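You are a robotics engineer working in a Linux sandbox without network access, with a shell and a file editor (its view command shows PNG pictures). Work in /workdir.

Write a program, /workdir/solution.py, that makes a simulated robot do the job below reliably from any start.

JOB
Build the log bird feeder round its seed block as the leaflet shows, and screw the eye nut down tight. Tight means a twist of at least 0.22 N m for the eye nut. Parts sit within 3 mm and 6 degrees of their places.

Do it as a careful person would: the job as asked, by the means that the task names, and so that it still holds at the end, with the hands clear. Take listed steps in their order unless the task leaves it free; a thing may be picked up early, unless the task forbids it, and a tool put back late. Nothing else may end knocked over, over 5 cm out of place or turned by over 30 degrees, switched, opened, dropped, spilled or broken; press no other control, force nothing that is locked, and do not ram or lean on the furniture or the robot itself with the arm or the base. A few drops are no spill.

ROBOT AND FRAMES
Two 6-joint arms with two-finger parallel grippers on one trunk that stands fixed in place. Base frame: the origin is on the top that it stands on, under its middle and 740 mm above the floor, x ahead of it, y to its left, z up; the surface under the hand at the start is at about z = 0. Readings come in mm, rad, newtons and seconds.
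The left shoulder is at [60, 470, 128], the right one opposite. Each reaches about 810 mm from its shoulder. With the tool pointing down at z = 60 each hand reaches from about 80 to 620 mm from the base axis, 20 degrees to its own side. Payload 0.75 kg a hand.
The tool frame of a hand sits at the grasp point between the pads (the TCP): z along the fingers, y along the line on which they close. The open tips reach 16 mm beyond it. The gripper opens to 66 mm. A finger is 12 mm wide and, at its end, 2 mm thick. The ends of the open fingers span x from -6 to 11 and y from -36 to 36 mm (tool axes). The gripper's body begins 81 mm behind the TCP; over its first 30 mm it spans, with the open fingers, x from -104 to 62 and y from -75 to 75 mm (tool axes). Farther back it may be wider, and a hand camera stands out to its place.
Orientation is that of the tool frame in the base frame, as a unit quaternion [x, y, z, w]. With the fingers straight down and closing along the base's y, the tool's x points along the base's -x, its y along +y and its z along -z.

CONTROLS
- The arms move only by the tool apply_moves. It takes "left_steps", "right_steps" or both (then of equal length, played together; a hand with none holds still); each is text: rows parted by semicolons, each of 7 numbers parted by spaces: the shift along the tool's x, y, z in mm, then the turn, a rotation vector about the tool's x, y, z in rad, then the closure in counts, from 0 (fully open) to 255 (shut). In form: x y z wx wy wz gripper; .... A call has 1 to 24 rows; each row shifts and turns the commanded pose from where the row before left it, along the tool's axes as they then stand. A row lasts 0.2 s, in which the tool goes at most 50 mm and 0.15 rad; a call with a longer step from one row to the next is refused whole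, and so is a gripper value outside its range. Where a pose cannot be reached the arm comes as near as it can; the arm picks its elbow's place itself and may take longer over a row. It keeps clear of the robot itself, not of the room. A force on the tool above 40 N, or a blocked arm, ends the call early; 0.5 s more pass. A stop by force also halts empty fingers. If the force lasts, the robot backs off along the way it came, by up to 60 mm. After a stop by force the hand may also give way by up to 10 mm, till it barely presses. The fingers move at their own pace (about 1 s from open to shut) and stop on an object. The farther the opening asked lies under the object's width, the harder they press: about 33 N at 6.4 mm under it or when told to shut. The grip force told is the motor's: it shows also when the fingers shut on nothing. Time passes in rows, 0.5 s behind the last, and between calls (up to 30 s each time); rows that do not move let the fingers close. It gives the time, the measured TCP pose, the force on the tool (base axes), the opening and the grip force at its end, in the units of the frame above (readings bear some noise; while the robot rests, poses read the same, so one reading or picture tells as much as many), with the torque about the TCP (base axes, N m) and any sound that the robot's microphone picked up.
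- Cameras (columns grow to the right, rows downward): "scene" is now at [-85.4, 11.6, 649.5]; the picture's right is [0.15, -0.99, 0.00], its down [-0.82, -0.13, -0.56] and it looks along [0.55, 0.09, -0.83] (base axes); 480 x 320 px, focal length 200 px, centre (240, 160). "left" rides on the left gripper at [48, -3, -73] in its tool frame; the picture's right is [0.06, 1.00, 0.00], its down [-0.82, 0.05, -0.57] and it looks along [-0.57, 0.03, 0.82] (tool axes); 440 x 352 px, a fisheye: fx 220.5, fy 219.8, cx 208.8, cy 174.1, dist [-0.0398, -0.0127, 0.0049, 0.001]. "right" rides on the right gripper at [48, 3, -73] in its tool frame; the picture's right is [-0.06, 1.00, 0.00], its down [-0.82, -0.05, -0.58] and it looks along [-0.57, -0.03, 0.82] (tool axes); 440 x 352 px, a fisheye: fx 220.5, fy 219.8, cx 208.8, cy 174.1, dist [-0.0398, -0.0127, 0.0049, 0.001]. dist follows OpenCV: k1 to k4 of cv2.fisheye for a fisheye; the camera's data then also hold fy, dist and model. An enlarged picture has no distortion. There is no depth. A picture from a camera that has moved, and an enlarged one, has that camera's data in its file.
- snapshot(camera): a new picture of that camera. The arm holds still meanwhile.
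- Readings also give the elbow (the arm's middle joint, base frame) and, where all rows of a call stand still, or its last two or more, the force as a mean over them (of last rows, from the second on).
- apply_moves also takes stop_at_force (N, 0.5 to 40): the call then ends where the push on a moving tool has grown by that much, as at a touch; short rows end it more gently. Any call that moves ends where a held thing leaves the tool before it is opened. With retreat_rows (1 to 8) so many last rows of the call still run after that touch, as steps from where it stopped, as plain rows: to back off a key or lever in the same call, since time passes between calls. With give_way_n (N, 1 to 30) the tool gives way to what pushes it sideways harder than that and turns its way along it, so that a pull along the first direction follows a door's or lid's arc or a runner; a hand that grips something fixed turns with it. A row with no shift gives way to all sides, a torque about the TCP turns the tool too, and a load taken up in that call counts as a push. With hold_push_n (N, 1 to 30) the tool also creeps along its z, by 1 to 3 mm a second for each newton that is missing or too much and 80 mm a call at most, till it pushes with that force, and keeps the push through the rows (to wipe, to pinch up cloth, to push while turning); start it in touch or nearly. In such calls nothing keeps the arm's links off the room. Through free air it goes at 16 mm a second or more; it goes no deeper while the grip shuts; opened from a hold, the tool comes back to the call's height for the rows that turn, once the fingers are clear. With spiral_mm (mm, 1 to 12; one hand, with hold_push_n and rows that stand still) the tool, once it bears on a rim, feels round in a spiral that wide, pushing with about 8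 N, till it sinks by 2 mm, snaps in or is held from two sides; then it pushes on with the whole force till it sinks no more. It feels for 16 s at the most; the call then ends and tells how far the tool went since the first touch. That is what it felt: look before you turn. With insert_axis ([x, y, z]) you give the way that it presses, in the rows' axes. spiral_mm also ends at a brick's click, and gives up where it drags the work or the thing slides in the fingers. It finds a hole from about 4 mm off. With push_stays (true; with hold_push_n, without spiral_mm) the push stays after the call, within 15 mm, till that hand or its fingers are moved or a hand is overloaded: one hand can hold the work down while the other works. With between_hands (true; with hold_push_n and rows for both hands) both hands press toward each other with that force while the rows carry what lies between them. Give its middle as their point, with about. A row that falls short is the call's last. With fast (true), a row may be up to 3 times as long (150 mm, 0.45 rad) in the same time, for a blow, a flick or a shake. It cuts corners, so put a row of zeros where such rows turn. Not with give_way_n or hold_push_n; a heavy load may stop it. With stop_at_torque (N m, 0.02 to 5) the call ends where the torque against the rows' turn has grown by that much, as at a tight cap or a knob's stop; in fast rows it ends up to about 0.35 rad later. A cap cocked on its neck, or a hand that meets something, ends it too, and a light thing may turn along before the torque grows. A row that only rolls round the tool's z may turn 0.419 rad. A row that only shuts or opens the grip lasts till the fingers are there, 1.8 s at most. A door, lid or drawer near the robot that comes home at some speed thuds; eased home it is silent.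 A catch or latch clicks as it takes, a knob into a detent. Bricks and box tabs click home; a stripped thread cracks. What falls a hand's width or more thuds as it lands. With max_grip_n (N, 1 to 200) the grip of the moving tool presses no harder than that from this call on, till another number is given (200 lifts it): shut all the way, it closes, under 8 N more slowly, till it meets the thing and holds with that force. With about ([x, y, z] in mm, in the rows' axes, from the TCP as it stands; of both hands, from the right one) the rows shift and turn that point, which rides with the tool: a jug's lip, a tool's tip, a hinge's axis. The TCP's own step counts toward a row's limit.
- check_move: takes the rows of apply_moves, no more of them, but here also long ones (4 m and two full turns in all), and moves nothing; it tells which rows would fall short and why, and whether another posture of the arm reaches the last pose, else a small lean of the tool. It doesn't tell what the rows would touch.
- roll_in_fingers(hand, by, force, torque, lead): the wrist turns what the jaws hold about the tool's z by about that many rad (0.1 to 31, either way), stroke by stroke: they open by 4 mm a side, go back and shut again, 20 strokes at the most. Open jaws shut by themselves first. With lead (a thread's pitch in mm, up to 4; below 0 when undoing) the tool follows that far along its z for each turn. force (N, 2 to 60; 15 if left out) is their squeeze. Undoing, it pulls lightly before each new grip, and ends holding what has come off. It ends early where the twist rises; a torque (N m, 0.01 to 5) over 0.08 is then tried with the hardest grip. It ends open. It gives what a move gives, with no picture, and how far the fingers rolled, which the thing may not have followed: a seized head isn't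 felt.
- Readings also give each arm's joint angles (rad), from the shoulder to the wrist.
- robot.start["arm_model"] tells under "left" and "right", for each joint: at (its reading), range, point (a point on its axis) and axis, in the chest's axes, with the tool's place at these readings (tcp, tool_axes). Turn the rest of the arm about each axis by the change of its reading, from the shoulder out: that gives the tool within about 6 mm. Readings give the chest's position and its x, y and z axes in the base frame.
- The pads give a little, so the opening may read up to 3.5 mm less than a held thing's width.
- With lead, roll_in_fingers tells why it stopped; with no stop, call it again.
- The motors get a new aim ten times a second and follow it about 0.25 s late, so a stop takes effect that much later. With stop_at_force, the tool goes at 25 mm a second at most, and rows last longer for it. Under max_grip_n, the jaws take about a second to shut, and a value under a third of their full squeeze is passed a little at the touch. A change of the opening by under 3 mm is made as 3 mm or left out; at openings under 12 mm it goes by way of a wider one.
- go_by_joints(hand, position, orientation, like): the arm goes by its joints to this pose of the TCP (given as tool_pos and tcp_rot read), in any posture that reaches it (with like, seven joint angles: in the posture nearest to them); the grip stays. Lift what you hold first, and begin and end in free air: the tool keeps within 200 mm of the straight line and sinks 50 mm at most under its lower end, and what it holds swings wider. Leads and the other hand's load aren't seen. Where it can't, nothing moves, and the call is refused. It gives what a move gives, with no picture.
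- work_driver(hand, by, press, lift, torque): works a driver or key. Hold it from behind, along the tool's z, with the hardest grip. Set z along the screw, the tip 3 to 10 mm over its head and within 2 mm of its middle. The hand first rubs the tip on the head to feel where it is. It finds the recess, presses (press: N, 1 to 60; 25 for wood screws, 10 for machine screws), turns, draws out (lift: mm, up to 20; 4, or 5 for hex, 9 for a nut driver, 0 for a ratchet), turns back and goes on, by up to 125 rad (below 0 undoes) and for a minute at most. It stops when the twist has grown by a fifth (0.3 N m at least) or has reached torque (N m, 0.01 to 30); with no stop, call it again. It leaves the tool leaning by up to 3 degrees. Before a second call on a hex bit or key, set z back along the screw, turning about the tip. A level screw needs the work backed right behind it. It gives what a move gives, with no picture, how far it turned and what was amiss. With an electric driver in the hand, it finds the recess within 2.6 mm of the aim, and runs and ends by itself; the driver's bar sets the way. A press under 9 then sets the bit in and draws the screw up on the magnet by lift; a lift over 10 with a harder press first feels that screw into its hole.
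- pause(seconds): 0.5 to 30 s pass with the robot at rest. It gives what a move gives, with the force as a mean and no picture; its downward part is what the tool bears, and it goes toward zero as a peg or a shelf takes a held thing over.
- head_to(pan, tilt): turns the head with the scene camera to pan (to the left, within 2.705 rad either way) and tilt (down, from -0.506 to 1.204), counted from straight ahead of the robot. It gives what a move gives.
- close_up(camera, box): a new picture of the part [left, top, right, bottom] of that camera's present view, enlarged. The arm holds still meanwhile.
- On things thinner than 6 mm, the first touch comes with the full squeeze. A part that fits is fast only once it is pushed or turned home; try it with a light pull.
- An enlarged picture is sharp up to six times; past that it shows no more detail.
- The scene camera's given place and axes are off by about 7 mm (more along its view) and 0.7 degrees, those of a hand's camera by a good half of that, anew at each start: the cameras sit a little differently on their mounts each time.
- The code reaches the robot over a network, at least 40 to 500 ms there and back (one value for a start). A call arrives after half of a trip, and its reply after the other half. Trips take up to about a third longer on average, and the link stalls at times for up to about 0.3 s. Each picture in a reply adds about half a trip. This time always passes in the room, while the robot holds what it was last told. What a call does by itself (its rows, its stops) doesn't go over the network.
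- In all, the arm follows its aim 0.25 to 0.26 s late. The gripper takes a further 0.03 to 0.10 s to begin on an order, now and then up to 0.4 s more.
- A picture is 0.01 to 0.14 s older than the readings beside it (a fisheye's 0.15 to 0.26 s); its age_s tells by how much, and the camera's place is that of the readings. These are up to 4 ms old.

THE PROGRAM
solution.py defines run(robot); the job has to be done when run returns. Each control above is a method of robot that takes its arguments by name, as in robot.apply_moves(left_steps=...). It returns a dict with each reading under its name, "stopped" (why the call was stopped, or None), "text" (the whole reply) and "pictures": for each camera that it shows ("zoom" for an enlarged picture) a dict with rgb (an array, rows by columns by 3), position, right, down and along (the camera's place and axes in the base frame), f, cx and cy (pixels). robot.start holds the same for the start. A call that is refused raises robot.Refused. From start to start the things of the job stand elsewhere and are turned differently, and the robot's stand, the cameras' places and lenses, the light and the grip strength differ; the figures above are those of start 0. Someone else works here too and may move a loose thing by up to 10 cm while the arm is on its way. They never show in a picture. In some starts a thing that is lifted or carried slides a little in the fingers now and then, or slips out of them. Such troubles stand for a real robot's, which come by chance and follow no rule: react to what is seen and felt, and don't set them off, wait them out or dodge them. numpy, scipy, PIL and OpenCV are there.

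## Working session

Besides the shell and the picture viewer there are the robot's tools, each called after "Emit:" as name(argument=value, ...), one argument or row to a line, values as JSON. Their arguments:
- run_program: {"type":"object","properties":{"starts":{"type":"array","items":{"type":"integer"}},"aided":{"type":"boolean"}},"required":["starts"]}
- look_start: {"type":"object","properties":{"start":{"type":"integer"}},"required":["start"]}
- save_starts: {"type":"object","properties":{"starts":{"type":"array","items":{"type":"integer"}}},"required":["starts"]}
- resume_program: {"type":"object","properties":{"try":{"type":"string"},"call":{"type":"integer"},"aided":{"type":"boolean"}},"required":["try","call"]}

Start 0 reads:
t: 0.0
left_tool_pos: [344.3, 72.8, 213.7]
left_tcp_rot: [0.003, 1.0, 0.007, -0.005]
left_contact_force: [-0.8, -0.8, -0.1]
left_torque: [-0.07, -0.01, 0.0]
left_opening: 66.0
left_finger_force: 0.1
left_joint angles: [0.949, 0.503, 0.0, 0.897, 0.0, 1.761, 0.942]
left_elbow: [174.2, 310.0, 362.1]
right_tool_pos: [405.9, -254.4, 215.5]
right_tcp_rot: [-0.002, 1.0, -0.004, -0.006]
right_contact_force: [-1.1, -0.6, -0.4]
right_torque: [0.0, -0.01, 0.01]
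right_opening: 66.0
right_finger_force: 0.1
right_joint angles: [0.559, 0.173, 0.0, 1.391, 0.0, 1.593, 0.553]
right_elbow: [154.0, -412.0, 413.0]
chest position: [0.1, -0.0, 127.8]
chest axes: [[1.0, 0.0, 0.0], [0.0, 1.0, 0.0], [0.0, 0.0, 1.0]]
head pan, tilt: [0.154, 0.979]
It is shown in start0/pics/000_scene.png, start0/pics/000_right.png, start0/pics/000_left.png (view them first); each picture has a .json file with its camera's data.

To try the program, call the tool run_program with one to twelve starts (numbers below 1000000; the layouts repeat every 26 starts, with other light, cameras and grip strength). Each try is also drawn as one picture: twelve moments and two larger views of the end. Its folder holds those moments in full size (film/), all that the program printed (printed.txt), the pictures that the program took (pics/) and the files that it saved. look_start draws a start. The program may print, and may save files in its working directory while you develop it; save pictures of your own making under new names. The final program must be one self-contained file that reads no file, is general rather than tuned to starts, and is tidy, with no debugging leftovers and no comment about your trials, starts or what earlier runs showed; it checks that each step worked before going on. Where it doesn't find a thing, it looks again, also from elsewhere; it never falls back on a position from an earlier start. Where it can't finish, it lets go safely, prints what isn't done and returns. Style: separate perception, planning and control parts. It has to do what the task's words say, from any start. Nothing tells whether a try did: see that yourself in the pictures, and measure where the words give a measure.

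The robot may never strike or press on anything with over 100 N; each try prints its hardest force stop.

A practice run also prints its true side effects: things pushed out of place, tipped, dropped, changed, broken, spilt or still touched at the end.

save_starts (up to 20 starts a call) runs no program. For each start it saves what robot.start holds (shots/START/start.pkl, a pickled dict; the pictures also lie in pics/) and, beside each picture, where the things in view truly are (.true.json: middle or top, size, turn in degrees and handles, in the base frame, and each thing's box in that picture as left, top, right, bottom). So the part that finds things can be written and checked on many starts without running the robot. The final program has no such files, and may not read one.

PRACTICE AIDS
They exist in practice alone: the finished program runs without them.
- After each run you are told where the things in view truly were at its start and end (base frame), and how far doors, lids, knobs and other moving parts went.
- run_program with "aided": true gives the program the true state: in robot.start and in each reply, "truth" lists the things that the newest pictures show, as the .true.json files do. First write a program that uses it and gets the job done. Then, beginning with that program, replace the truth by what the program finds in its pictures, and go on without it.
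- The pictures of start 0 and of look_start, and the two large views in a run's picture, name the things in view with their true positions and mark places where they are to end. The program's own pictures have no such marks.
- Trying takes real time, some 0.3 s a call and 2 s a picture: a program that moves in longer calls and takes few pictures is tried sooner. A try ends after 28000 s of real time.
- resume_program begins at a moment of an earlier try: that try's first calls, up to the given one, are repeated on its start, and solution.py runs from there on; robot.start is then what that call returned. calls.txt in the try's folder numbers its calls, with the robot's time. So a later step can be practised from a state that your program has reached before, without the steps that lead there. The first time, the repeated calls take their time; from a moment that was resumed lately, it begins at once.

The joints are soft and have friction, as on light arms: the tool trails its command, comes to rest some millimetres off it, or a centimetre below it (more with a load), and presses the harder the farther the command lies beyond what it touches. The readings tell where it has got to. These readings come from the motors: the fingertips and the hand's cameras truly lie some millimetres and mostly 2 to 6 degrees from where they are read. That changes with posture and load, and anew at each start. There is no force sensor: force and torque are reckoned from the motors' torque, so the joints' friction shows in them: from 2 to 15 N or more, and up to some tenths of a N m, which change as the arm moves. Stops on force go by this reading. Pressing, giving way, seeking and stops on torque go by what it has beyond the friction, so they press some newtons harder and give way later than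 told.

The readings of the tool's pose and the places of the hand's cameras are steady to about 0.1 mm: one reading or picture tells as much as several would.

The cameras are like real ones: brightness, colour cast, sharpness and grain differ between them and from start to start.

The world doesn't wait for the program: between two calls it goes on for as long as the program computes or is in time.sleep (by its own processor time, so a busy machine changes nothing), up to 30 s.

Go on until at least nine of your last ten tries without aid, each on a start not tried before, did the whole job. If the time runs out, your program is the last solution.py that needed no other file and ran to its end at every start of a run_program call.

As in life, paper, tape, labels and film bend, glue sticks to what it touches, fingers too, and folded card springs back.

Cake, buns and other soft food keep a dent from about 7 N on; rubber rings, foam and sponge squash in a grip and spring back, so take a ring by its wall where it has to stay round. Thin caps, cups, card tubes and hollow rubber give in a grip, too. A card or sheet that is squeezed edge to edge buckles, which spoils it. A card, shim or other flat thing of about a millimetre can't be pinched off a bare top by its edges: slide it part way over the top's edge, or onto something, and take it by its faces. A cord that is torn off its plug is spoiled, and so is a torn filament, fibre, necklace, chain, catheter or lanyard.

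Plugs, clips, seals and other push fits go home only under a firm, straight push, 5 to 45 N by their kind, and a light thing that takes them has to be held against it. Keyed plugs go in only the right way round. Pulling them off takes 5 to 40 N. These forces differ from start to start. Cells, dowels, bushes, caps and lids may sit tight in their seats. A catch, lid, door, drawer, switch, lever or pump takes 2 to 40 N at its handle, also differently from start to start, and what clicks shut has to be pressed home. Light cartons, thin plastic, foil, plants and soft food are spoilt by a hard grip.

View /workdir/start0/pics/000_scene.png

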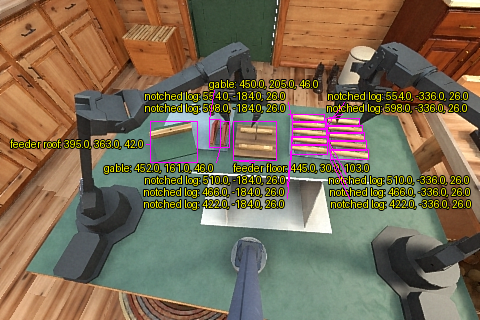

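View /workdir/start0/pics/000_right.png

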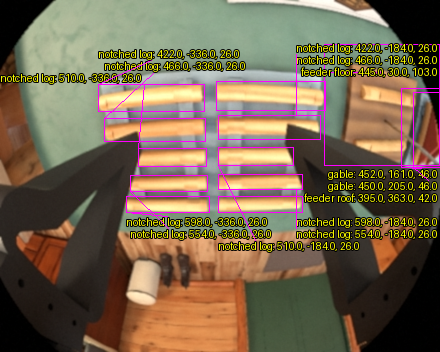

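View /workdir/start0/pics/000_left.png

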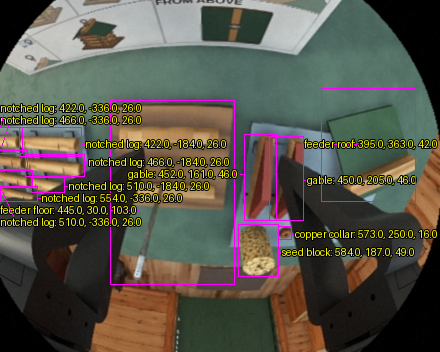

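```bash
cd /workdir; ls -laR . | head -50; for f in start0/pics/*.json; do echo $f; cat $f; echo; done; nproc; free -g; python3 -V; pip list 2>/dev/null
```

```text
.:
total 16
drwxr-xr-x  4 agent agent 4096 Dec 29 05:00 .
drwxr-xr-x 22 root  root  4096 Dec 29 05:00 ..
drwxr-xr-x  2 agent agent 4096 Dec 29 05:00 pics
drwxr-xr-x  3 agent agent 4096 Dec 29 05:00 start0

./pics:
total 8
drwxr-xr-x 2 agent agent 4096 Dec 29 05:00 .
drwxr-xr-x 4 agent agent 4096 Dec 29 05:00 ..

./start0:
total 12
drwxr-xr-x 3 agent agent 4096 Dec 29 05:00 .
drwxr-xr-x 4 agent agent 4096 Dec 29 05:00 ..
drwxr-xr-x 2 agent agent 4096 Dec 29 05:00 pics

./start0/pics:
total 728
drwxr-xr-x 2 agent agent   4096 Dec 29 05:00 .
drwxr-xr-x 3 agent agent   4096 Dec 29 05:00 ..
-rw-r--r-- 1 agent agent    268 Jan  1  1970 000_left.json
-rw-r--r-- 1 agent agent 225197 Jan  1  1970 000_left.png
-rw-r--r-- 1 agent agent    274 Jan  1  1970 000_right.json
-rw-r--r-- 1 agent agent 210451 Jan  1  1970 000_right.png
-rw-r--r-- 1 agent agent    194 Jan  1  1970 000_scene.json
-rw-r--r-- 1 agent agent 282657 Jan  1  1970 000_scene.png
start0/pics/000_left.json
{"position": [296.7, 69.6, 287.4], "right": [-0.0548, 0.9984, 0.0148], "down": [0.823, 0.0368, 0.567], "along": [0.5655, 0.0433, -0.8236], "f": 220.5, "cx": 208.8, "cy": 174.1, "fy": 219.8, "dist": [-0.0398, -0.0127, 0.0049, 0.001], "model": "fisheye", "age_s": 0.239}
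start0/pics/000_right.json
{"position": [358.8, -250.6, 288.5], "right": [0.0549, 0.9984, -0.0099], "down": [0.8235, -0.0398, 0.5658], "along": [0.5646, -0.0392, -0.8245], "f": 220.5, "cx": 208.8, "cy": 174.1, "fy": 219.8, "dist": [-0.0398, -0.0127, 0.0049, 0.001], "model": "fisheye", "age_s": 0.222}
start0/pics/000_scene.json
{"position": [-85.4, 11.6, 649.5], "right": [0.1534, -0.9882, 0.0], "down": [-0.8205, -0.1274, -0.5572], "along": [0.5506, 0.0855, -0.8304], "f": 200.4, "cx": 240.0, "cy": 160.0, "age_s": 0.106}
2
               total        used        free      shared  buff/cache   available
Mem:               3           0           3           0           0           3
Swap:              0           0           0
Python 3.13.15
```

Emit:
save_starts(
  starts=[0,1,2,3,4,5,6,7,8,9,10,11,12],
)

```text
shots/0: start.pkl, pics/000_scene.true.json, pics/000_right.true.json, pics/000_left.true.json
shots/1: start.pkl, pics/000_scene.true.json, pics/000_right.true.json, pics/000_left.true.json
shots/2: start.pkl, pics/000_scene.true.json, pics/000_right.true.json, pics/000_left.true.json
shots/3: start.pkl, pics/000_scene.true.json, pics/000_right.true.json, pics/000_left.true.json
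shots/4: start.pkl, pics/000_scene.true.json, pics/000_right.true.json, pics/000_left.true.json
shots/5: start.pkl, pics/000_scene.true.json, pics/000_right.true.json, pics/000_left.true.json
shots/6: start.pkl, pics/000_scene.true.json, pics/000_right.true.json, pics/000_left.true.json
shots/7: start.pkl, pics/000_scene.true.json, pics/000_right.true.json, pics/000_left.true.json
shots/8: start.pkl, pics/000_scene.true.json, pics/000_right.true.json, pics/000_left.true.json
shots/9: start.pkl, pics/000_scene.true.json, pics/000_right.true.json, pics/000_left.true.json
shots/10: start.pkl, pics/000_scene.true.json, pics/000_right.true.json, pics/000_left.true.json
shots/11: start.pkl, pics/000_scene.true.json, pics/000_right.true.json, pics/000_left.true.json
shots/12: start.pkl, pics/000_scene.true.json, pics/000_right.true.json, pics/000_left.true.json
```

Emit:
look_start(
  start=1,
)

```text
t: 0.0
left_tool_pos: [352.8, 683.9, 203.7]
left_tcp_rot: [-0.002, 1.0, -0.008, -0.012]
left_contact_force: [-0.1, -0.3, 0.0]
left_torque: [0.02, 0.0, -0.01]
left_opening: 66.0
left_finger_force: 0.1
left_joint angles: [-0.63, 0.033, 0.0, 1.613, -0.002, 1.525, -0.627]
left_elbow: [115.9, 510.8, 426.0]
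right_tool_pos: [294.0, -748.7, 244.7]
right_tcp_rot: [0.002, 1.0, 0.011, -0.01]
right_contact_force: [-0.3, 0.2, 0.7]
right_torque: [0.03, -0.02, -0.02]
right_opening: 66.0
right_finger_force: 0.0
right_joint angles: [-0.873, 0.035, 0.0, 1.475, -0.002, 1.662, -0.869]
right_elbow: [104.9, -522.9, 426.0]
chest position: [-0.1, -0.0, 128.1]
chest axes: [[1.0, 0.0004, 0.0], [-0.0004, 1.0, 0.0], [0.0, 0.0, 1.0]]
head pan, tilt: [0.115, 0.887]
pictures: runs/002_start1/pics/000_scene.png, runs/002_start1/pics/000_right.png, runs/002_start1/pics/000_left.png
```

```bash
cd /workdir; ls -R shots/0; cat shots/0/pics/000_scene.true.json; echo; cat shots/0/pics/000_left.true.json; python3 -c "
import pickle
d=pickle.load(open('shots/0/start.pkl','rb'))
for k,v in d.items():
    if k!='pictures': print(k, v)
for k,v in d['pictures'].items():
    print(k,{a:(b if a!='rgb' else b.shape) for a,b in v.items()})
import cv2, scipy, numpy, PIL
print(cv2.__version__, scipy.__version__, numpy.__version__, PIL.__version__)
"
```

```text
shots/0:
pics
start.pkl

shots/0/pics:
000_left.json
000_left.png
000_left.true.json
000_right.json
000_right.png
000_right.true.json
000_scene.json
000_scene.png
000_scene.true.json
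{"time_s": 0.0, "things": [{"name": "feeder floor", "centre": [445.0, 30.0, 103.0], "size": [170.0, 170.0, 206.0], "yaw": 94.0, "tilt": 0, "foot_top_z": [0.0, 206.0], "box": [233, 121, 276, 160]}, {"name": "notched log", "centre": [598.0, -336.0, 26.0], "size": [135.0, 22.0, 22.0], "yaw": 90.0, "tilt": 0, "foot_top_z": [15.0, 37.0], "box": [326, 118, 359, 126]}, {"name": "notched log", "centre": [598.0, -184.0, 26.0], "size": [135.0, 22.0, 22.0], "yaw": 90.0, "tilt": 0, "foot_top_z": [15.0, 37.0], "box": [292, 114, 324, 122]}, {"name": "notched log", "centre": [554.0, -336.0, 26.0], "size": [135.0, 22.0, 22.0], "yaw": 90.0, "tilt": 0, "foot_top_z": [15.0, 37.0], "box": [327, 125, 362, 133]}, {"name": "notched log", "centre": [554.0, -184.0, 26.0], "size": [135.0, 22.0, 22.0], "yaw": 90.0, "tilt": 0, "foot_top_z": [15.0, 37.0], "box": [292, 121, 325, 129]}, {"name": "notched log", "centre": [510.0, -336.0, 26.0], "size": [135.0, 22.0, 22.0], "yaw": 90.0, "tilt": 0, "foot_top_z": [15.0, 37.0], "box": [328, 132, 364, 141]}, {"name": "notched log", "centre": [510.0, -184.0, 26.0], "size": [135.0, 22.0, 22.0], "yaw": 90.0, "tilt": 0, "foot_top_z": [15.0, 37.0], "box": [292, 128, 326, 137]}, {"name": "notched log", "centre": [466.0, -336.0, 26.0], "size": [135.0, 22.0, 22.0], "yaw": 90.0, "tilt": 0, "foot_top_z": [15.0, 37.0], "box": [329, 140, 366, 150]}, {"name": "notched log", "centre": [466.0, -184.0, 26.0], "size": [135.0, 22.0, 22.0], "yaw": 90.0, "tilt": 0, "foot_top_z": [15.0, 37.0], "box": [291, 136, 327, 145]}, {"name": "notched log", "centre": [422.0, -336.0, 26.0], "size": [135.0, 22.0, 22.0], "yaw": 90.0, "tilt": 0, "foot_top_z": [15.0, 37.0], "box": [330, 149, 368, 159]}, {"name": "notched log", "centre": [422.0, -184.0, 26.0], "size": [135.0, 22.0, 22.0], "yaw":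 90.0, "tilt": 0, "foot_top_z": [15.0, 37.0], "box": [291, 144, 327, 154]}, {"name": "seed block", "centre": [584.0, 187.0, 49.0], "size": [54.0, 54.0, 75.0], "yaw": 93.0, "tilt": 0, "foot_top_z": [11.0, 86.0]}, {"name": "gable", "centre": [452.0, 161.0, 46.0], "size": [135.0, 22.0, 61.0], "yaw": -177.0, "tilt": 0, "foot_top_z": [15.0, 77.0], "box": [220, 121, 229, 147]}, {"name": "gable", "centre": [450.0, 205.0, 46.0], "size": [135.0, 22.0, 61.0], "yaw": -177.0, "tilt": 0, "foot_top_z": [15.0, 77.0], "box": [209, 119, 220, 147]}, {"name": "feeder roof", "centre": [395.0, 363.0, 42.0], "size": [176.0, 160.0, 74.0], "yaw": 25.0, "tilt": 4, "foot_top_z": [0.0, 85.0], "box": [150, 121, 197, 162]}, {"name": "copper collar", "centre": [573.0, 250.0, 16.0], "size": [28.0, 28.0, 9.0], "yaw": 1.0, "tilt": 0, "foot_top_z": [11.0, 20.0]}]}
{"time_s": 0.0, "things": [{"name": "feeder floor", "centre": [445.0, 30.0, 103.0], "size": [170.0, 170.0, 206.0], "yaw": 94.0, "tilt": 0, "foot_top_z": [0.0, 206.0], "box": [110, 100, 234, 284]}, {"name": "notched log", "centre": [598.0, -336.0, 26.0], "size": [135.0, 22.0, 22.0], "yaw": 90.0, "tilt": 0, "foot_top_z": [15.0, 37.0]}, {"name": "notched log", "centre": [598.0, -184.0, 26.0], "size": [135.0, 22.0, 22.0], "yaw": 90.0, "tilt": 0, "foot_top_z": [15.0, 37.0]}, {"name": "notched log", "centre": [554.0, -336.0, 26.0], "size": [135.0, 22.0, 22.0], "yaw": 90.0, "tilt": 0, "foot_top_z": [15.0, 37.0], "box": [0, 186, 37, 201]}, {"name": "notched log", "centre": [554.0, -184.0, 26.0], "size": [135.0, 22.0, 22.0], "yaw": 90.0, "tilt": 0, "foot_top_z": [15.0, 37.0]}, {"name": "notched log", "centre": [510.0, -336.0, 26.0], "size": [135.0, 22.0, 22.0], "yaw": 90.0, "tilt": 0, "foot_top_z": [15.0, 37.0], "box": [-5, 170, 32, 187]}, {"name": "notched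 log", "centre": [510.0, -184.0, 26.0], "size": [135.0, 22.0, 22.0], "yaw": 90.0, "tilt": 0, "foot_top_z": [15.0, 37.0], "box": [31, 177, 64, 192]}, {"name": "notched log", "centre": [466.0, -336.0, 26.0], "size": [135.0, 22.0, 22.0], "yaw": 90.0, "tilt": 0, "foot_top_z": [15.0, 37.0], "box": [-11, 150, 27, 169]}, {"name": "notched log", "centre": [466.0, -184.0, 26.0], "size": [135.0, 22.0, 22.0], "yaw": 90.0, "tilt": 0, "foot_top_z": [15.0, 37.0], "box": [25, 154, 84, 176]}, {"name": "notched log", "centre": [422.0, -336.0, 26.0], "size": [135.0, 22.0, 22.0], "yaw": 90.0, "tilt": 0, "foot_top_z": [15.0, 37.0], "box": [-16, 127, 22, 153]}, {"name": "notched log", "centre": [422.0, -184.0, 26.0], "size": [135.0, 22.0, 22.0], "yaw": 90.0, "tilt": 0, "foot_top_z": [15.0, 37.0], "box": [19, 127, 81, 156]}, {"name": "seed block", "centre": [584.0, 187.0, 49.0], "size": [54.0, 54.0, 75.0], "yaw": 93.0, "tilt": 0, "foot_top_z": [11.0, 86.0], "box": [238, 224, 278, 276]}, {"name": "gable", "centre": [452.0, 161.0, 46.0], "size": [135.0, 22.0, 61.0], "yaw": -177.0, "tilt": 0, "foot_top_z": [15.0, 77.0], "box": [244, 134, 276, 220]}, {"name": "gable", "centre": [450.0, 205.0, 46.0], "size": [135.0, 22.0, 61.0], "yaw": -177.0, "tilt": 0, "foot_top_z": [15.0, 77.0], "box": [269, 136, 303, 220]}, {"name": "feeder roof", "centre": [395.0, 363.0, 42.0], "size": [176.0, 160.0, 74.0], "yaw": 25.0, "tilt": 4, "foot_top_z": [0.0, 85.0], "box": [321, 88, 415, 201]}, {"name": "copper collar", "centre": [573.0, 250.0, 16.0], "size": [28.0, 28.0, 9.0], "yaw": 1.0, "tilt": 0, "foot_top_z": [11.0, 20.0], "box": [278, 226, 291, 239]}]}stopped None
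text t: 0.0
left_tool_pos: [344.3, 72.8, 213.7]
left_tcp_rot: [0.003, 1.0, 0.007, -0.005]
left_contact_force: [-0.8, -0.8, -0.1]
left_torque: [-0.07, -0.01, 0.0]
left_opening: 66.0
left_finger_force: 0.1
left_joint angles: [0.949, 0.503, 0.0, 0.897, 0.0, 1.761, 0.942]
left_elbow: [174.2, 310.0, 362.1]
right_tool_pos: [405.9, -254.4, 215.5]
right_tcp_rot: [-0.002, 1.0, -0.004, -0.006]
right_contact_force: [-1.1, -0.6, -0.4]
right_torque: [0.0, -0.01, 0.01]
right_opening: 66.0
right_finger_force: 0.1
right_joint angles: [0.559, 0.173, 0.0, 1.391, 0.0, 1.593, 0.553]
right_elbow: [154.0, -412.0, 413.0]
chest position: [0.1, -0.0, 127.8]
chest axes: [[1.0, 0.0, 0.0], [0.0, 1.0, 0.0], [0.0, 0.0, 1.0]]
head pan, tilt: [0.154, 0.979]
t 0.0
left_tool_pos [344.3, 72.8, 213.7]
left_tcp_rot [0.003, 1.0, 0.007, -0.005]
left_contact_force [-0.8, -0.8, -0.1]
left_torque [-0.07, -0.01, 0.0]
left_opening 66.0
left_finger_force 0.1
left_joint angles [0.949, 0.503, 0.0, 0.897, 0.0, 1.761, 0.942]
left_elbow [174.2, 310.0, 362.1]
right_tool_pos [405.9, -254.4, 215.5]
right_tcp_rot [-0.002, 1.0, -0.004, -0.006]
right_contact_force [-1.1, -0.6, -0.4]
right_torque [0.0, -0.01, 0.01]
right_opening 66.0
right_finger_force 0.1
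right_joint angles [0.559, 0.173, 0.0, 1.391, 0.0, 1.593, 0.553]
right_elbow [154.0, -412.0, 413.0]
chest position [0.1, -0.0, 127.8]
chest axes [[1.0, 0.0, 0.0], [0.0, 1.0, 0.0], [0.0, 0.0, 1.0]]
head pan, tilt [0.154, 0.979]
arm_model {'left': {'at': [0.94963, 0.50231, 0.0, 0.8971, 0.00087, 1.76104, 0.94318], 'range': [[-3.05433, 3.05433], [-1.81514, 1.22173], [0.0, 0.0], [0.03491, 3.10669], [-3.05433, 3.05433], [-1.8326, 2.19911], [-3.05433, 3.05433]], 'point': [[60.0, 470.0, -48.0], [60.0, 470.0, 0.0], [60.0, 470.0, 0.0], [174.4, 310.1, 234.3], [289.1, 149.9, 268.4], [346.5, 69.7, 285.5], [345.3, 71.3, 180.8]], 'axis': [[0.0, 0.0, -1.0], [0.8132, 0.582, 0.0], [0.0, 0.0, 0.0], [0.8132, 0.582, 0.0], [-0.5735, 0.8012, -0.1706], [0.8132, 0.5819, -0.0009], [0.0117, -0.0148, 0.9998]], 'slides': [False, False, False, False, False, False, False], 'tcp': [344.2, 72.7, 85.8], 'tool_axes': [[-0.9999, 0.0057, 0.011], [0.0059, 0.9999, 0.0148], [-0.0109, 0.0148, -0.9998]]}, 'right': {'at': [0.55798, 0.17331, 0.0, 1.39103, -0.00052, 1.59261, 0.55327], 'range': [[-3.05433, 3.05433], [-1.81514, 1.22173], [0.0, 0.0], [0.03491, 3.10669], [-3.05433, 3.05433], [-1.8326, 2.19911], [-3.05433, 3.05433]], 'point': [[60.0, -470.0, -48.0], [60.0, -470.0, 0.0], [60.0, -470.0, 0.0], [153.7, -411.5, 285.3], [323.3, -305.7, 286.6], [408.1, -252.7, 287.2], [406.8, -253.6, 182.5]], 'axis': [[0.0, 0.0, 1.0], [-0.5295, 0.8483, 0.0], [0.0, 0.0, 0.0], [-0.5295, 0.8483, 0.0], [0.8483, 0.5295, 0.0065], [-0.5295, 0.8483, -0.0006], [-0.0128, -0.0087, -0.9999]], 'slides': [False, False, False, False, False, False, False], 'tcp': [405.7, -254.4, 87.5], 'tool_axes': [[-0.9999, -0.0039, 0.012], [-0.004, 1.0, -0.0086], [-0.012, -0.0087, -0.9999]]}}
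scene {'position': array([-85.4,  11.6, 649.5]), 'right': array([ 0.1534, -0.9882,  0.    ]), 'down': array([-0.8205, -0.1274, -0.5572]), 'along': array([ 0.5506,  0.0855, -0.8304]), 'f': 200.4, 'cx': 240.0, 'cy': 160.0, 'age_s': 0.106, 'rgb': (320, 480, 3)}
right {'position': array([ 358.8, -250.6,  288.5]), 'right': array([ 0.0549,  0.9984, -0.0099]), 'down': array([ 0.8235, -0.0398,  0.5658]), 'along': array([ 0.5646, -0.0392, -0.8245]), 'f': 220.5, 'cx': 208.8, 'cy': 174.1, 'fy': 219.8, 'dist': array([-0.0398, -0.0127,  0.0049,  0.001 ]), 'model': 'fisheye', 'age_s': 0.222, 'rgb': (352, 440, 3)}
left {'position': array([296.7,  69.6, 287.4]), 'right': array([-0.0548,  0.9984,  0.0148]), 'down': array([0.823 , 0.0368, 0.567 ]), 'along': array([ 0.5655,  0.0433, -0.8236]), 'f': 220.5, 'cx': 208.8, 'cy': 174.1, 'fy': 219.8, 'dist': array([-0.0398, -0.0127,  0.0049,  0.001 ]), 'model': 'fisheye', 'age_s': 0.239, 'rgb': (352, 440, 3)}
4.12.0 1.16.1 2.3.5 12.3.0
```

View /workdir/runs/002_start1/pics/000_scene.png

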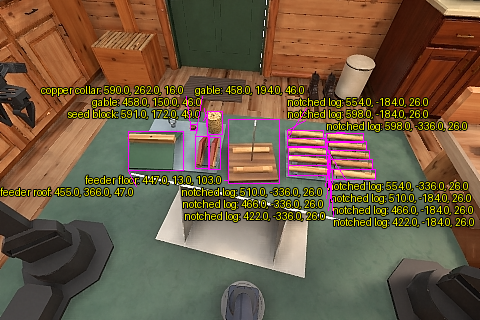

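```bash
cd /workdir; cat > summ.py <<'E'
import json,glob,pickle,sys
for s in range(26):
    try: d=pickle.load(open(f'shots/{s}/start.pkl','rb'))
    except: continue
    T={}
    for c in ['scene','left','right']:
        for t in json.load(open(f'shots/{s}/pics/000_{c}.true.json'))['things']:
            T[(t['name'],tuple(t['centre']))]=t
    print('start',s,d['left_tool_pos'],d['right_tool_pos'],d['head pan, tilt'], d['pictures']['scene']['position'], d['pictures']['scene']['f'])
    logs=[t for k,t in T.items() if k[0]=='notched log']
    print('   logs',len(logs),[(t['centre'][0],t['centre'][1],t['yaw']) for t in (logs[0],logs[-1])])
    for k,t in T.items():
        if k[0]!='notched log': print('  ',t['name'],t['centre'],t['size'],t['yaw'],t['tilt'],t['foot_top_z'], t.get('handles',''))
E
python3 summ.py
cat > solution.py <<'E'
import numpy as np
def run(robot):
    for box in ([120,90,240,170],[200,100,300,180],[280,110,380,190],[150,160,330,280],[150,105,230,160]):
        robot.close_up(camera='scene',box=box)
E
```

```text
start 0 [344.3, 72.8, 213.7] [405.9, -254.4, 215.5] [0.154, 0.979] [-85.4  11.6 649.5] 200.4
   logs 10 [(598.0, -336.0, 90.0), (422.0, -184.0, 90.0)]
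   feeder floor [445.0, 30.0, 103.0] [170.0, 170.0, 206.0] 94.0 0 [0.0, 206.0] 
   seed block [584.0, 187.0, 49.0] [54.0, 54.0, 75.0] 93.0 0 [11.0, 86.0] 
   gable [452.0, 161.0, 46.0] [135.0, 22.0, 61.0] -177.0 0 [15.0, 77.0] 
   gable [450.0, 205.0, 46.0] [135.0, 22.0, 61.0] -177.0 0 [15.0, 77.0] 
   feeder roof [395.0, 363.0, 42.0] [176.0, 160.0, 74.0] 25.0 4 [0.0, 85.0] 
   copper collar [573.0, 250.0, 16.0] [28.0, 28.0, 9.0] 1.0 0 [11.0, 20.0] 
start 1 [352.8, 683.9, 203.7] [294.0, -748.7, 244.7] [0.115, 0.887] [-79.1   9.3 656.8] 230.4
   logs 10 [(598.0, -336.0, 90.0), (422.0, -184.0, 90.0)]
   feeder floor [447.0, 13.0, 103.0] [170.0, 170.0, 206.0] 99.0 0 [0.0, 206.0] 
   seed block [591.0, 172.0, 49.0] [54.0, 54.0, 75.0] 91.0 0 [11.0, 86.0] 
   gable [458.0, 150.0, 46.0] [135.0, 22.0, 61.0] -179.0 0 [15.0, 77.0] 
   gable [458.0, 194.0, 46.0] [135.0, 22.0, 61.0] -179.0 0 [15.0, 77.0] 
   feeder roof [455.0, 366.0, 47.0] [176.0, 160.0, 74.0] -176.0 3 [4.0, 89.0] 
   copper collar [590.0, 262.0, 16.0] [28.0, 28.0, 9.0] 91.0 0 [11.0, 20.0] 
start 2 [345.3, 69.3, 213.9] [310.0, -168.6, 281.1] [-0.019, 0.843] [-76.1  -1.6 660.4] 219.9
   logs 10 [(598.0, -336.0, 90.0), (422.0, -184.0, 90.0)]
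   feeder floor [447.0, 12.0, 103.0] [170.0, 170.0, 206.0] 88.0 0 [0.0, 206.0] 
   seed block [700.0, 167.0, 26.0] [54.0, 54.0, 75.0] -83.0 90 [-7.0, 59.0] 
   gable [458.0, 149.0, 46.0] [135.0, 22.0, 61.0] 177.0 0 [15.0, 77.0] 
   gable [461.0, 193.0, 46.0] [135.0, 22.0, 61.0] 177.0 0 [15.0, 77.0] 
   feeder roof [412.0, 348.0, 47.0] [176.0, 160.0, 74.0] 87.0 1 [9.0, 85.0] 
   copper collar [598.0, 251.0, 16.0] [28.0, 28.0, 9.0] 87.0 0 [11.0, 20.0] 
start 3 [333.2, 114.1, 214.7] [364.1, -203.4, 215.5] [0.271, 0.916] [-83.3  21.2 654.4] 196.9
   logs 10 [(548.0, -286.0, 90.0), (372.0, -134.0, 90.0)]
   feeder floor [423.0, 61.0, 103.0] [170.0, 170.0, 206.0] 89.0 0 [0.0, 206.0] 
   seed block [580.0, 186.0, 49.0] [54.0, 54.0, 75.0] -148.0 0 [11.0, 86.0] 
   gable [419.0, 200.0, 46.0] [135.0, 22.0, 61.0] -180.0 0 [15.0, 77.0] 
   gable [419.0, 244.0, 46.0] [135.0, 22.0, 61.0] -180.0 0 [15.0, 77.0] 
   feeder roof [347.0, 429.0, 42.0] [176.0, 160.0, 74.0] -17.0 4 [0.0, 85.0] 
   copper collar [574.0, 344.0, 16.0] [28.0, 28.0, 9.0] 38.0 0 [11.0, 20.0] 
start 4 [314.2, 160.8, 244.3] [377.0, -177.2, 215.1] [0.086, 0.927] [-81.3   6.8 653.6] 240.6
   logs 10 [(596.0, -298.0, 90.0), (421.0, -145.0, 90.0)]
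   feeder floor [461.0, 55.0, 103.0] [170.0, 170.0, 206.0] 75.0 0 [0.0, 206.0] 
   seed block [666.0, 133.0, 27.0] [54.0, 54.0, 75.0] -160.0 90 [-11.0, 65.0] 
   gable [471.0, 210.0, 46.0] [135.0, 22.0, 61.0] -177.0 0 [15.0, 77.0] 
   gable [469.0, 254.0, 46.0] [135.0, 22.0, 61.0] -177.0 0 [15.0, 77.0] 
   feeder roof [459.0, 398.0, 48.0] [176.0, 160.0, 74.0] -92.0 0 [11.0, 85.0] 
   copper collar [614.0, 323.0, 16.0] [28.0, 28.0, 9.0] -39.0 0 [11.0, 20.0] 
start 5 [371.1, 190.5, 215.7] [376.6, -178.5, 215.9] [0.166, 0.698] [-70.   15.  673.1] 231.2
   logs 10 [(548.0, -286.0, 90.0), (372.0, -134.0, 90.0)]
   feeder floor [421.0, 46.0, 103.0] [170.0, 170.0, 206.0] -89.0 0 [0.0, 206.0] 
   seed block [539.0, 124.0, 27.0] [54.0, 54.0, 75.0] -5.0 90 [-11.0, 65.0] 
   gable [578.0, 305.0, 25.0] [135.0, 22.0, 61.0] 5.0 81 [9.0, 41.0] 
   gable [415.0, 254.0, 46.0] [135.0, 22.0, 61.0] -180.0 0 [15.0, 77.0] 
   feeder roof [393.0, 433.0, 46.0] [176.0, 160.0, 74.0] 126.0 1 [7.0, 85.0] 
   eye nut [566.0, 406.0, 18.0] [36.0, 18.0, 44.0] 155.0 101 [5.0, 31.0] 
start 6 [332.2, 118.0, 261.4] [372.7, -186.6, 215.1] [0.075, 0.803] [-74.    6.5 663.8] 238.5
   logs 10 [(598.0, -286.0, 90.0), (369.0, -120.0, 99.0)]
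   feeder floor [453.0, 80.0, 103.0] [170.0, 170.0, 206.0] 83.0 0 [0.0, 206.0] 
   seed block [600.0, 142.0, 27.0] [54.0, 54.0, 75.0] -11.0 90 [-6.0, 60.0] 
   gable [451.0, 227.0, 46.0] [135.0, 22.0, 61.0] -179.0 0 [15.0, 77.0] 
   gable [450.0, 271.0, 46.0] [135.0, 22.0, 61.0] -179.0 0 [15.0, 77.0] 
   feeder roof [451.0, 433.0, 48.0] [176.0, 160.0, 74.0] 175.0 0 [11.0, 85.0] 
   copper collar [598.0, 356.0, 16.0] [28.0, 28.0, 9.0] 11.0 0 [11.0, 20.0] 
start 7 [350.1, 39.9, 213.7] [415.7, -377.7, 215.9] [-0.054, 0.757] [-71.6  -4.8 667.8] 214.5
   logs 10 [(548.0, -386.0, 90.0), (309.0, -335.0, -102.0)]
   feeder floor [423.0, -44.0, 103.0] [170.0, 170.0, 206.0] 90.0 0 [0.0, 206.0] 
   seed block [622.0, 42.0, 26.0] [54.0, 54.0, 75.0] -141.0 90 [-7.0, 59.0] 
   gable [415.0, 110.0, 46.0] [135.0, 22.0, 61.0] 180.0 0 [15.0, 77.0] 
   gable [415.0, 154.0, 46.0] [135.0, 22.0, 61.0] 180.0 0 [15.0, 77.0] 
   feeder roof [404.0, 347.0, 45.0] [176.0, 160.0, 74.0] -112.0 4 [0.0, 89.0] 
   copper collar [441.0, 198.0, 16.0] [28.0, 28.0, 9.0] 8.0 0 [11.0, 20.0] 
start 8 [333.0, 114.5, 214.3] [388.7, -239.5, 215.3] [0.169, 0.756] [-72.6  14.9 668. ] 225.6
   logs 10 [(598.0, -336.0, 90.0), (422.0, -184.0, 90.0)]
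   feeder floor [490.0, 38.0, 103.0] [170.0, 170.0, 206.0] 90.0 0 [0.0, 206.0] 
   seed block [599.0, 189.0, 49.0] [54.0, 54.0, 75.0] 88.0 0 [11.0, 86.0] 
   gable [466.0, 173.0, 46.0] [135.0, 22.0, 61.0] 178.0 0 [15.0, 77.0] 
   gable [467.0, 217.0, 46.0] [135.0, 22.0, 61.0] 178.0 0 [15.0, 77.0] 
   feeder roof [475.0, 355.0, 48.0] [176.0, 160.0, 74.0] 88.0 0 [11.0, 85.0] 
   copper collar [591.0, 301.0, 16.0] [28.0, 28.0, 9.0] 118.0 0 [11.0, 20.0] 
start 9 [345.0, 71.5, 214.3] [277.2, -219.7, 294.2] [-0.065, 0.747] [-71.2  -5.8 668.7] 193.1
   logs 10 [(548.0, -386.0, 90.0), (372.0, -234.0, 90.0)]
   feeder floor [419.0, -54.0, 103.0] [170.0, 170.0, 206.0] 91.0 0 [0.0, 206.0] 
   seed block [534.0, 132.0, 49.0] [54.0, 54.0, 75.0] 88.0 0 [11.0, 86.0] 
   gable [400.0, 117.0, 46.0] [135.0, 22.0, 61.0] 178.0 0 [15.0, 77.0] 
   gable [402.0, 161.0, 46.0] [135.0, 22.0, 61.0] 178.0 0 [15.0, 77.0] 
   feeder roof [406.0, 333.0, 47.0] [176.0, 160.0, 74.0] -76.0 1 [8.0, 85.0] 
   bird feeder leaflet [187.0, -13.0, 133.0] [420.0, 193.0, 265.0] 94.0 0 [0.0, 265.0] 
start 10 [322.8, 142.1, 215.2] [328.7, -126.7, 239.8] [0.059, 0.686] [-68.4   5.4 674.2] 180.2
   logs 10 [(548.0, -286.0, 90.0), (372.0, -134.0, 90.0)]
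   feeder floor [412.0, 78.0, 103.0] [170.0, 170.0, 206.0] 88.0 0 [0.0, 206.0] 
   seed block [583.0, 251.0, 49.0] [54.0, 54.0, 75.0] 43.0 0 [11.0, 86.0] 
   gable [414.0, 215.0, 46.0] [135.0, 22.0, 61.0] -179.0 0 [15.0, 77.0] 
   gable [413.0, 259.0, 46.0] [135.0, 22.0, 61.0] -179.0 0 [15.0, 77.0] 
   feeder roof [388.0, 426.0, 48.0] [176.0, 160.0, 74.0] 127.0 0 [11.0, 85.0] 
   eye nut [576.0, 426.0, 15.0] [36.0, 18.0, 44.0] -60.0 90 [6.0, 24.0] 
start 11 [337.5, 99.4, 214.7] [373.3, -185.9, 215.3] [0.054, 0.962] [-83.5   4.  650.8] 195.9
   logs 10 [(598.0, -336.0, 90.0), (342.0, -159.0, -85.0)]
   feeder floor [465.0, 16.0, 103.0] [170.0, 170.0, 206.0] 87.0 0 [0.0, 206.0] 
   seed block [631.0, 205.0, 49.0] [54.0, 54.0, 75.0] 67.0 0 [11.0, 86.0] 
   gable [465.0, 160.0, 46.0] [135.0, 22.0, 61.0] 180.0 0 [15.0, 77.0] 
   gable [500.0, 228.0, 42.0] [135.0, 22.0, 61.0] 178.0 1 [11.0, 73.0] 
   feeder roof [405.0, 392.0, 42.0] [176.0, 160.0, 74.0] 25.0 4 [0.0, 85.0] 
   copper collar [598.0, 270.0, 16.0] [28.0, 28.0, 9.0] 90.0 0 [11.0, 20.0] 
start 12 [338.6, 94.8, 214.7] [286.5, -207.0, 276.8] [0.082, 0.71] [-69.6   7.4 672. ] 240.8
   logs 10 [(598.0, -336.0, 90.0), (422.0, -184.0, 90.0)]
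   feeder floor [469.0, 0.0, 103.0] [170.0, 170.0, 206.0] 91.0 0 [0.0, 206.0] 
   seed block [586.0, 162.0, 49.0] [54.0, 54.0, 75.0] 81.0 0 [11.0, 86.0] 
   gable [452.0, 162.0, 46.0] [135.0, 22.0, 61.0] 171.0 0 [15.0, 77.0] 
   gable [458.0, 205.0, 46.0] [135.0, 22.0, 61.0] 171.0 0 [15.0, 77.0] 
   feeder roof [483.0, 341.0, 48.0] [176.0, 160.0, 74.0] 81.0 0 [11.0, 85.0] 
   copper collar [599.0, 251.0, 16.0] [28.0, 28.0, 9.0] 81.0 0 [11.0, 20.0] 
```

Emit:
save_starts(
  starts=[13,14,15,16,17,18,19,20,21,22,23,24,25],
)

```text
shots/13: start.pkl, pics/000_scene.true.json, pics/000_right.true.json, pics/000_left.true.json
shots/14: start.pkl, pics/000_scene.true.json, pics/000_right.true.json, pics/000_left.true.json
shots/15: start.pkl, pics/000_scene.true.json, pics/000_right.true.json, pics/000_left.true.json
shots/16: start.pkl, pics/000_scene.true.json, pics/000_right.true.json, pics/000_left.true.json
shots/17: start.pkl, pics/000_scene.true.json, pics/000_right.true.json, pics/000_left.true.json
shots/18: start.pkl, pics/000_scene.true.json, pics/000_right.true.json, pics/000_left.true.json
shots/19: start.pkl, pics/000_scene.true.json, pics/000_right.true.json, pics/000_left.true.json
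shots/20: start.pkl, pics/000_scene.true.json, pics/000_right.true.json, pics/000_left.true.json
shots/21: start.pkl, pics/000_scene.true.json, pics/000_right.true.json, pics/000_left.true.json
shots/22: start.pkl, pics/000_scene.true.json, pics/000_right.true.json, pics/000_left.true.json
shots/23: start.pkl, pics/000_scene.true.json, pics/000_right.true.json, pics/000_left.true.json
shots/24: start.pkl, pics/000_scene.true.json, pics/000_right.true.json, pics/000_left.true.json
shots/25: start.pkl, pics/000_scene.true.json, pics/000_right.true.json, pics/000_left.true.json
```

Emit:
run_program(
  starts=[1],
)

```text
start 1: the program ran to its end; ended at 2 s after 5 calls; force stops 0; side effects: none; picture: runs/004_start1/film.png
truly, at the start (base frame, mm): feeder floor middle [447.0, 13.0, 103.0], turned 99.0 degrees; notched log middle [598.0, -336.0, 26.0], turned 90.0 degrees; notched log middle [598.0, -184.0, 26.0], turned 90.0 degrees; notched log middle [554.0, -336.0, 26.0], turned 90.0 degrees; notched log middle [554.0, -184.0, 26.0], turned 90.0 degrees; notched log middle [510.0, -336.0, 26.0], turned 90.0 degrees; notched log middle [510.0, -184.0, 26.0], turned 90.0 degrees; notched log middle [466.0, -336.0, 26.0], turned 90.0 degrees; notched log middle [466.0, -184.0, 26.0], turned 90.0 degrees; notched log middle [422.0, -336.0, 26.0], turned 90.0 degrees; notched log middle [422.0, -184.0, 26.0], turned 90.0 degrees; seed block middle [591.0, 172.0, 49.0], turned 91.0 degrees; gable middle [458.0, 150.0, 46.0], turned -179.0 degrees; gable middle [458.0, 194.0, 46.0], turned -179.0 degrees; feeder roof middle [455.0, 366.0, 47.0], turned -176.0 degrees; copper collar middle [590.0, 262.0, 16.0], turned 91.0 degrees
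truly, at the end (base frame, mm): feeder floor middle [447.0, 13.0, 103.0], turned 99.0 degrees; notched log middle [598.0, -336.0, 26.0], turned 90.0 degrees; notched log middle [598.0, -184.0, 26.0], turned 90.0 degrees; notched log middle [554.0, -336.0, 26.0], turned 90.0 degrees; notched log middle [554.0, -184.0, 26.0], turned 90.0 degrees; notched log middle [510.0, -336.0, 26.0], turned 90.0 degrees; notched log middle [510.0, -184.0, 26.0], turned 90.0 degrees; notched log middle [466.0, -336.0, 26.0], turned 90.0 degrees; notched log middle [466.0, -184.0, 26.0], turned 90.0 degrees; notched log middle [422.0, -336.0, 26.0], turned 90.0 degrees; notched log middle [422.0, -184.0, 26.0], turned 90.0 degrees; seed block middle [591.0, 172.0, 49.0], turned 91.0 degrees; gable middle [458.0, 150.0, 46.0], turned -179.0 degrees; gable middle [458.0, 194.0, 46.0], turned -179.0 degrees; feeder roof middle [455.0, 366.0, 47.0], turned -176.0 degrees; copper collar middle [590.0, 262.0, 16.0], turned 91.0 degrees
```

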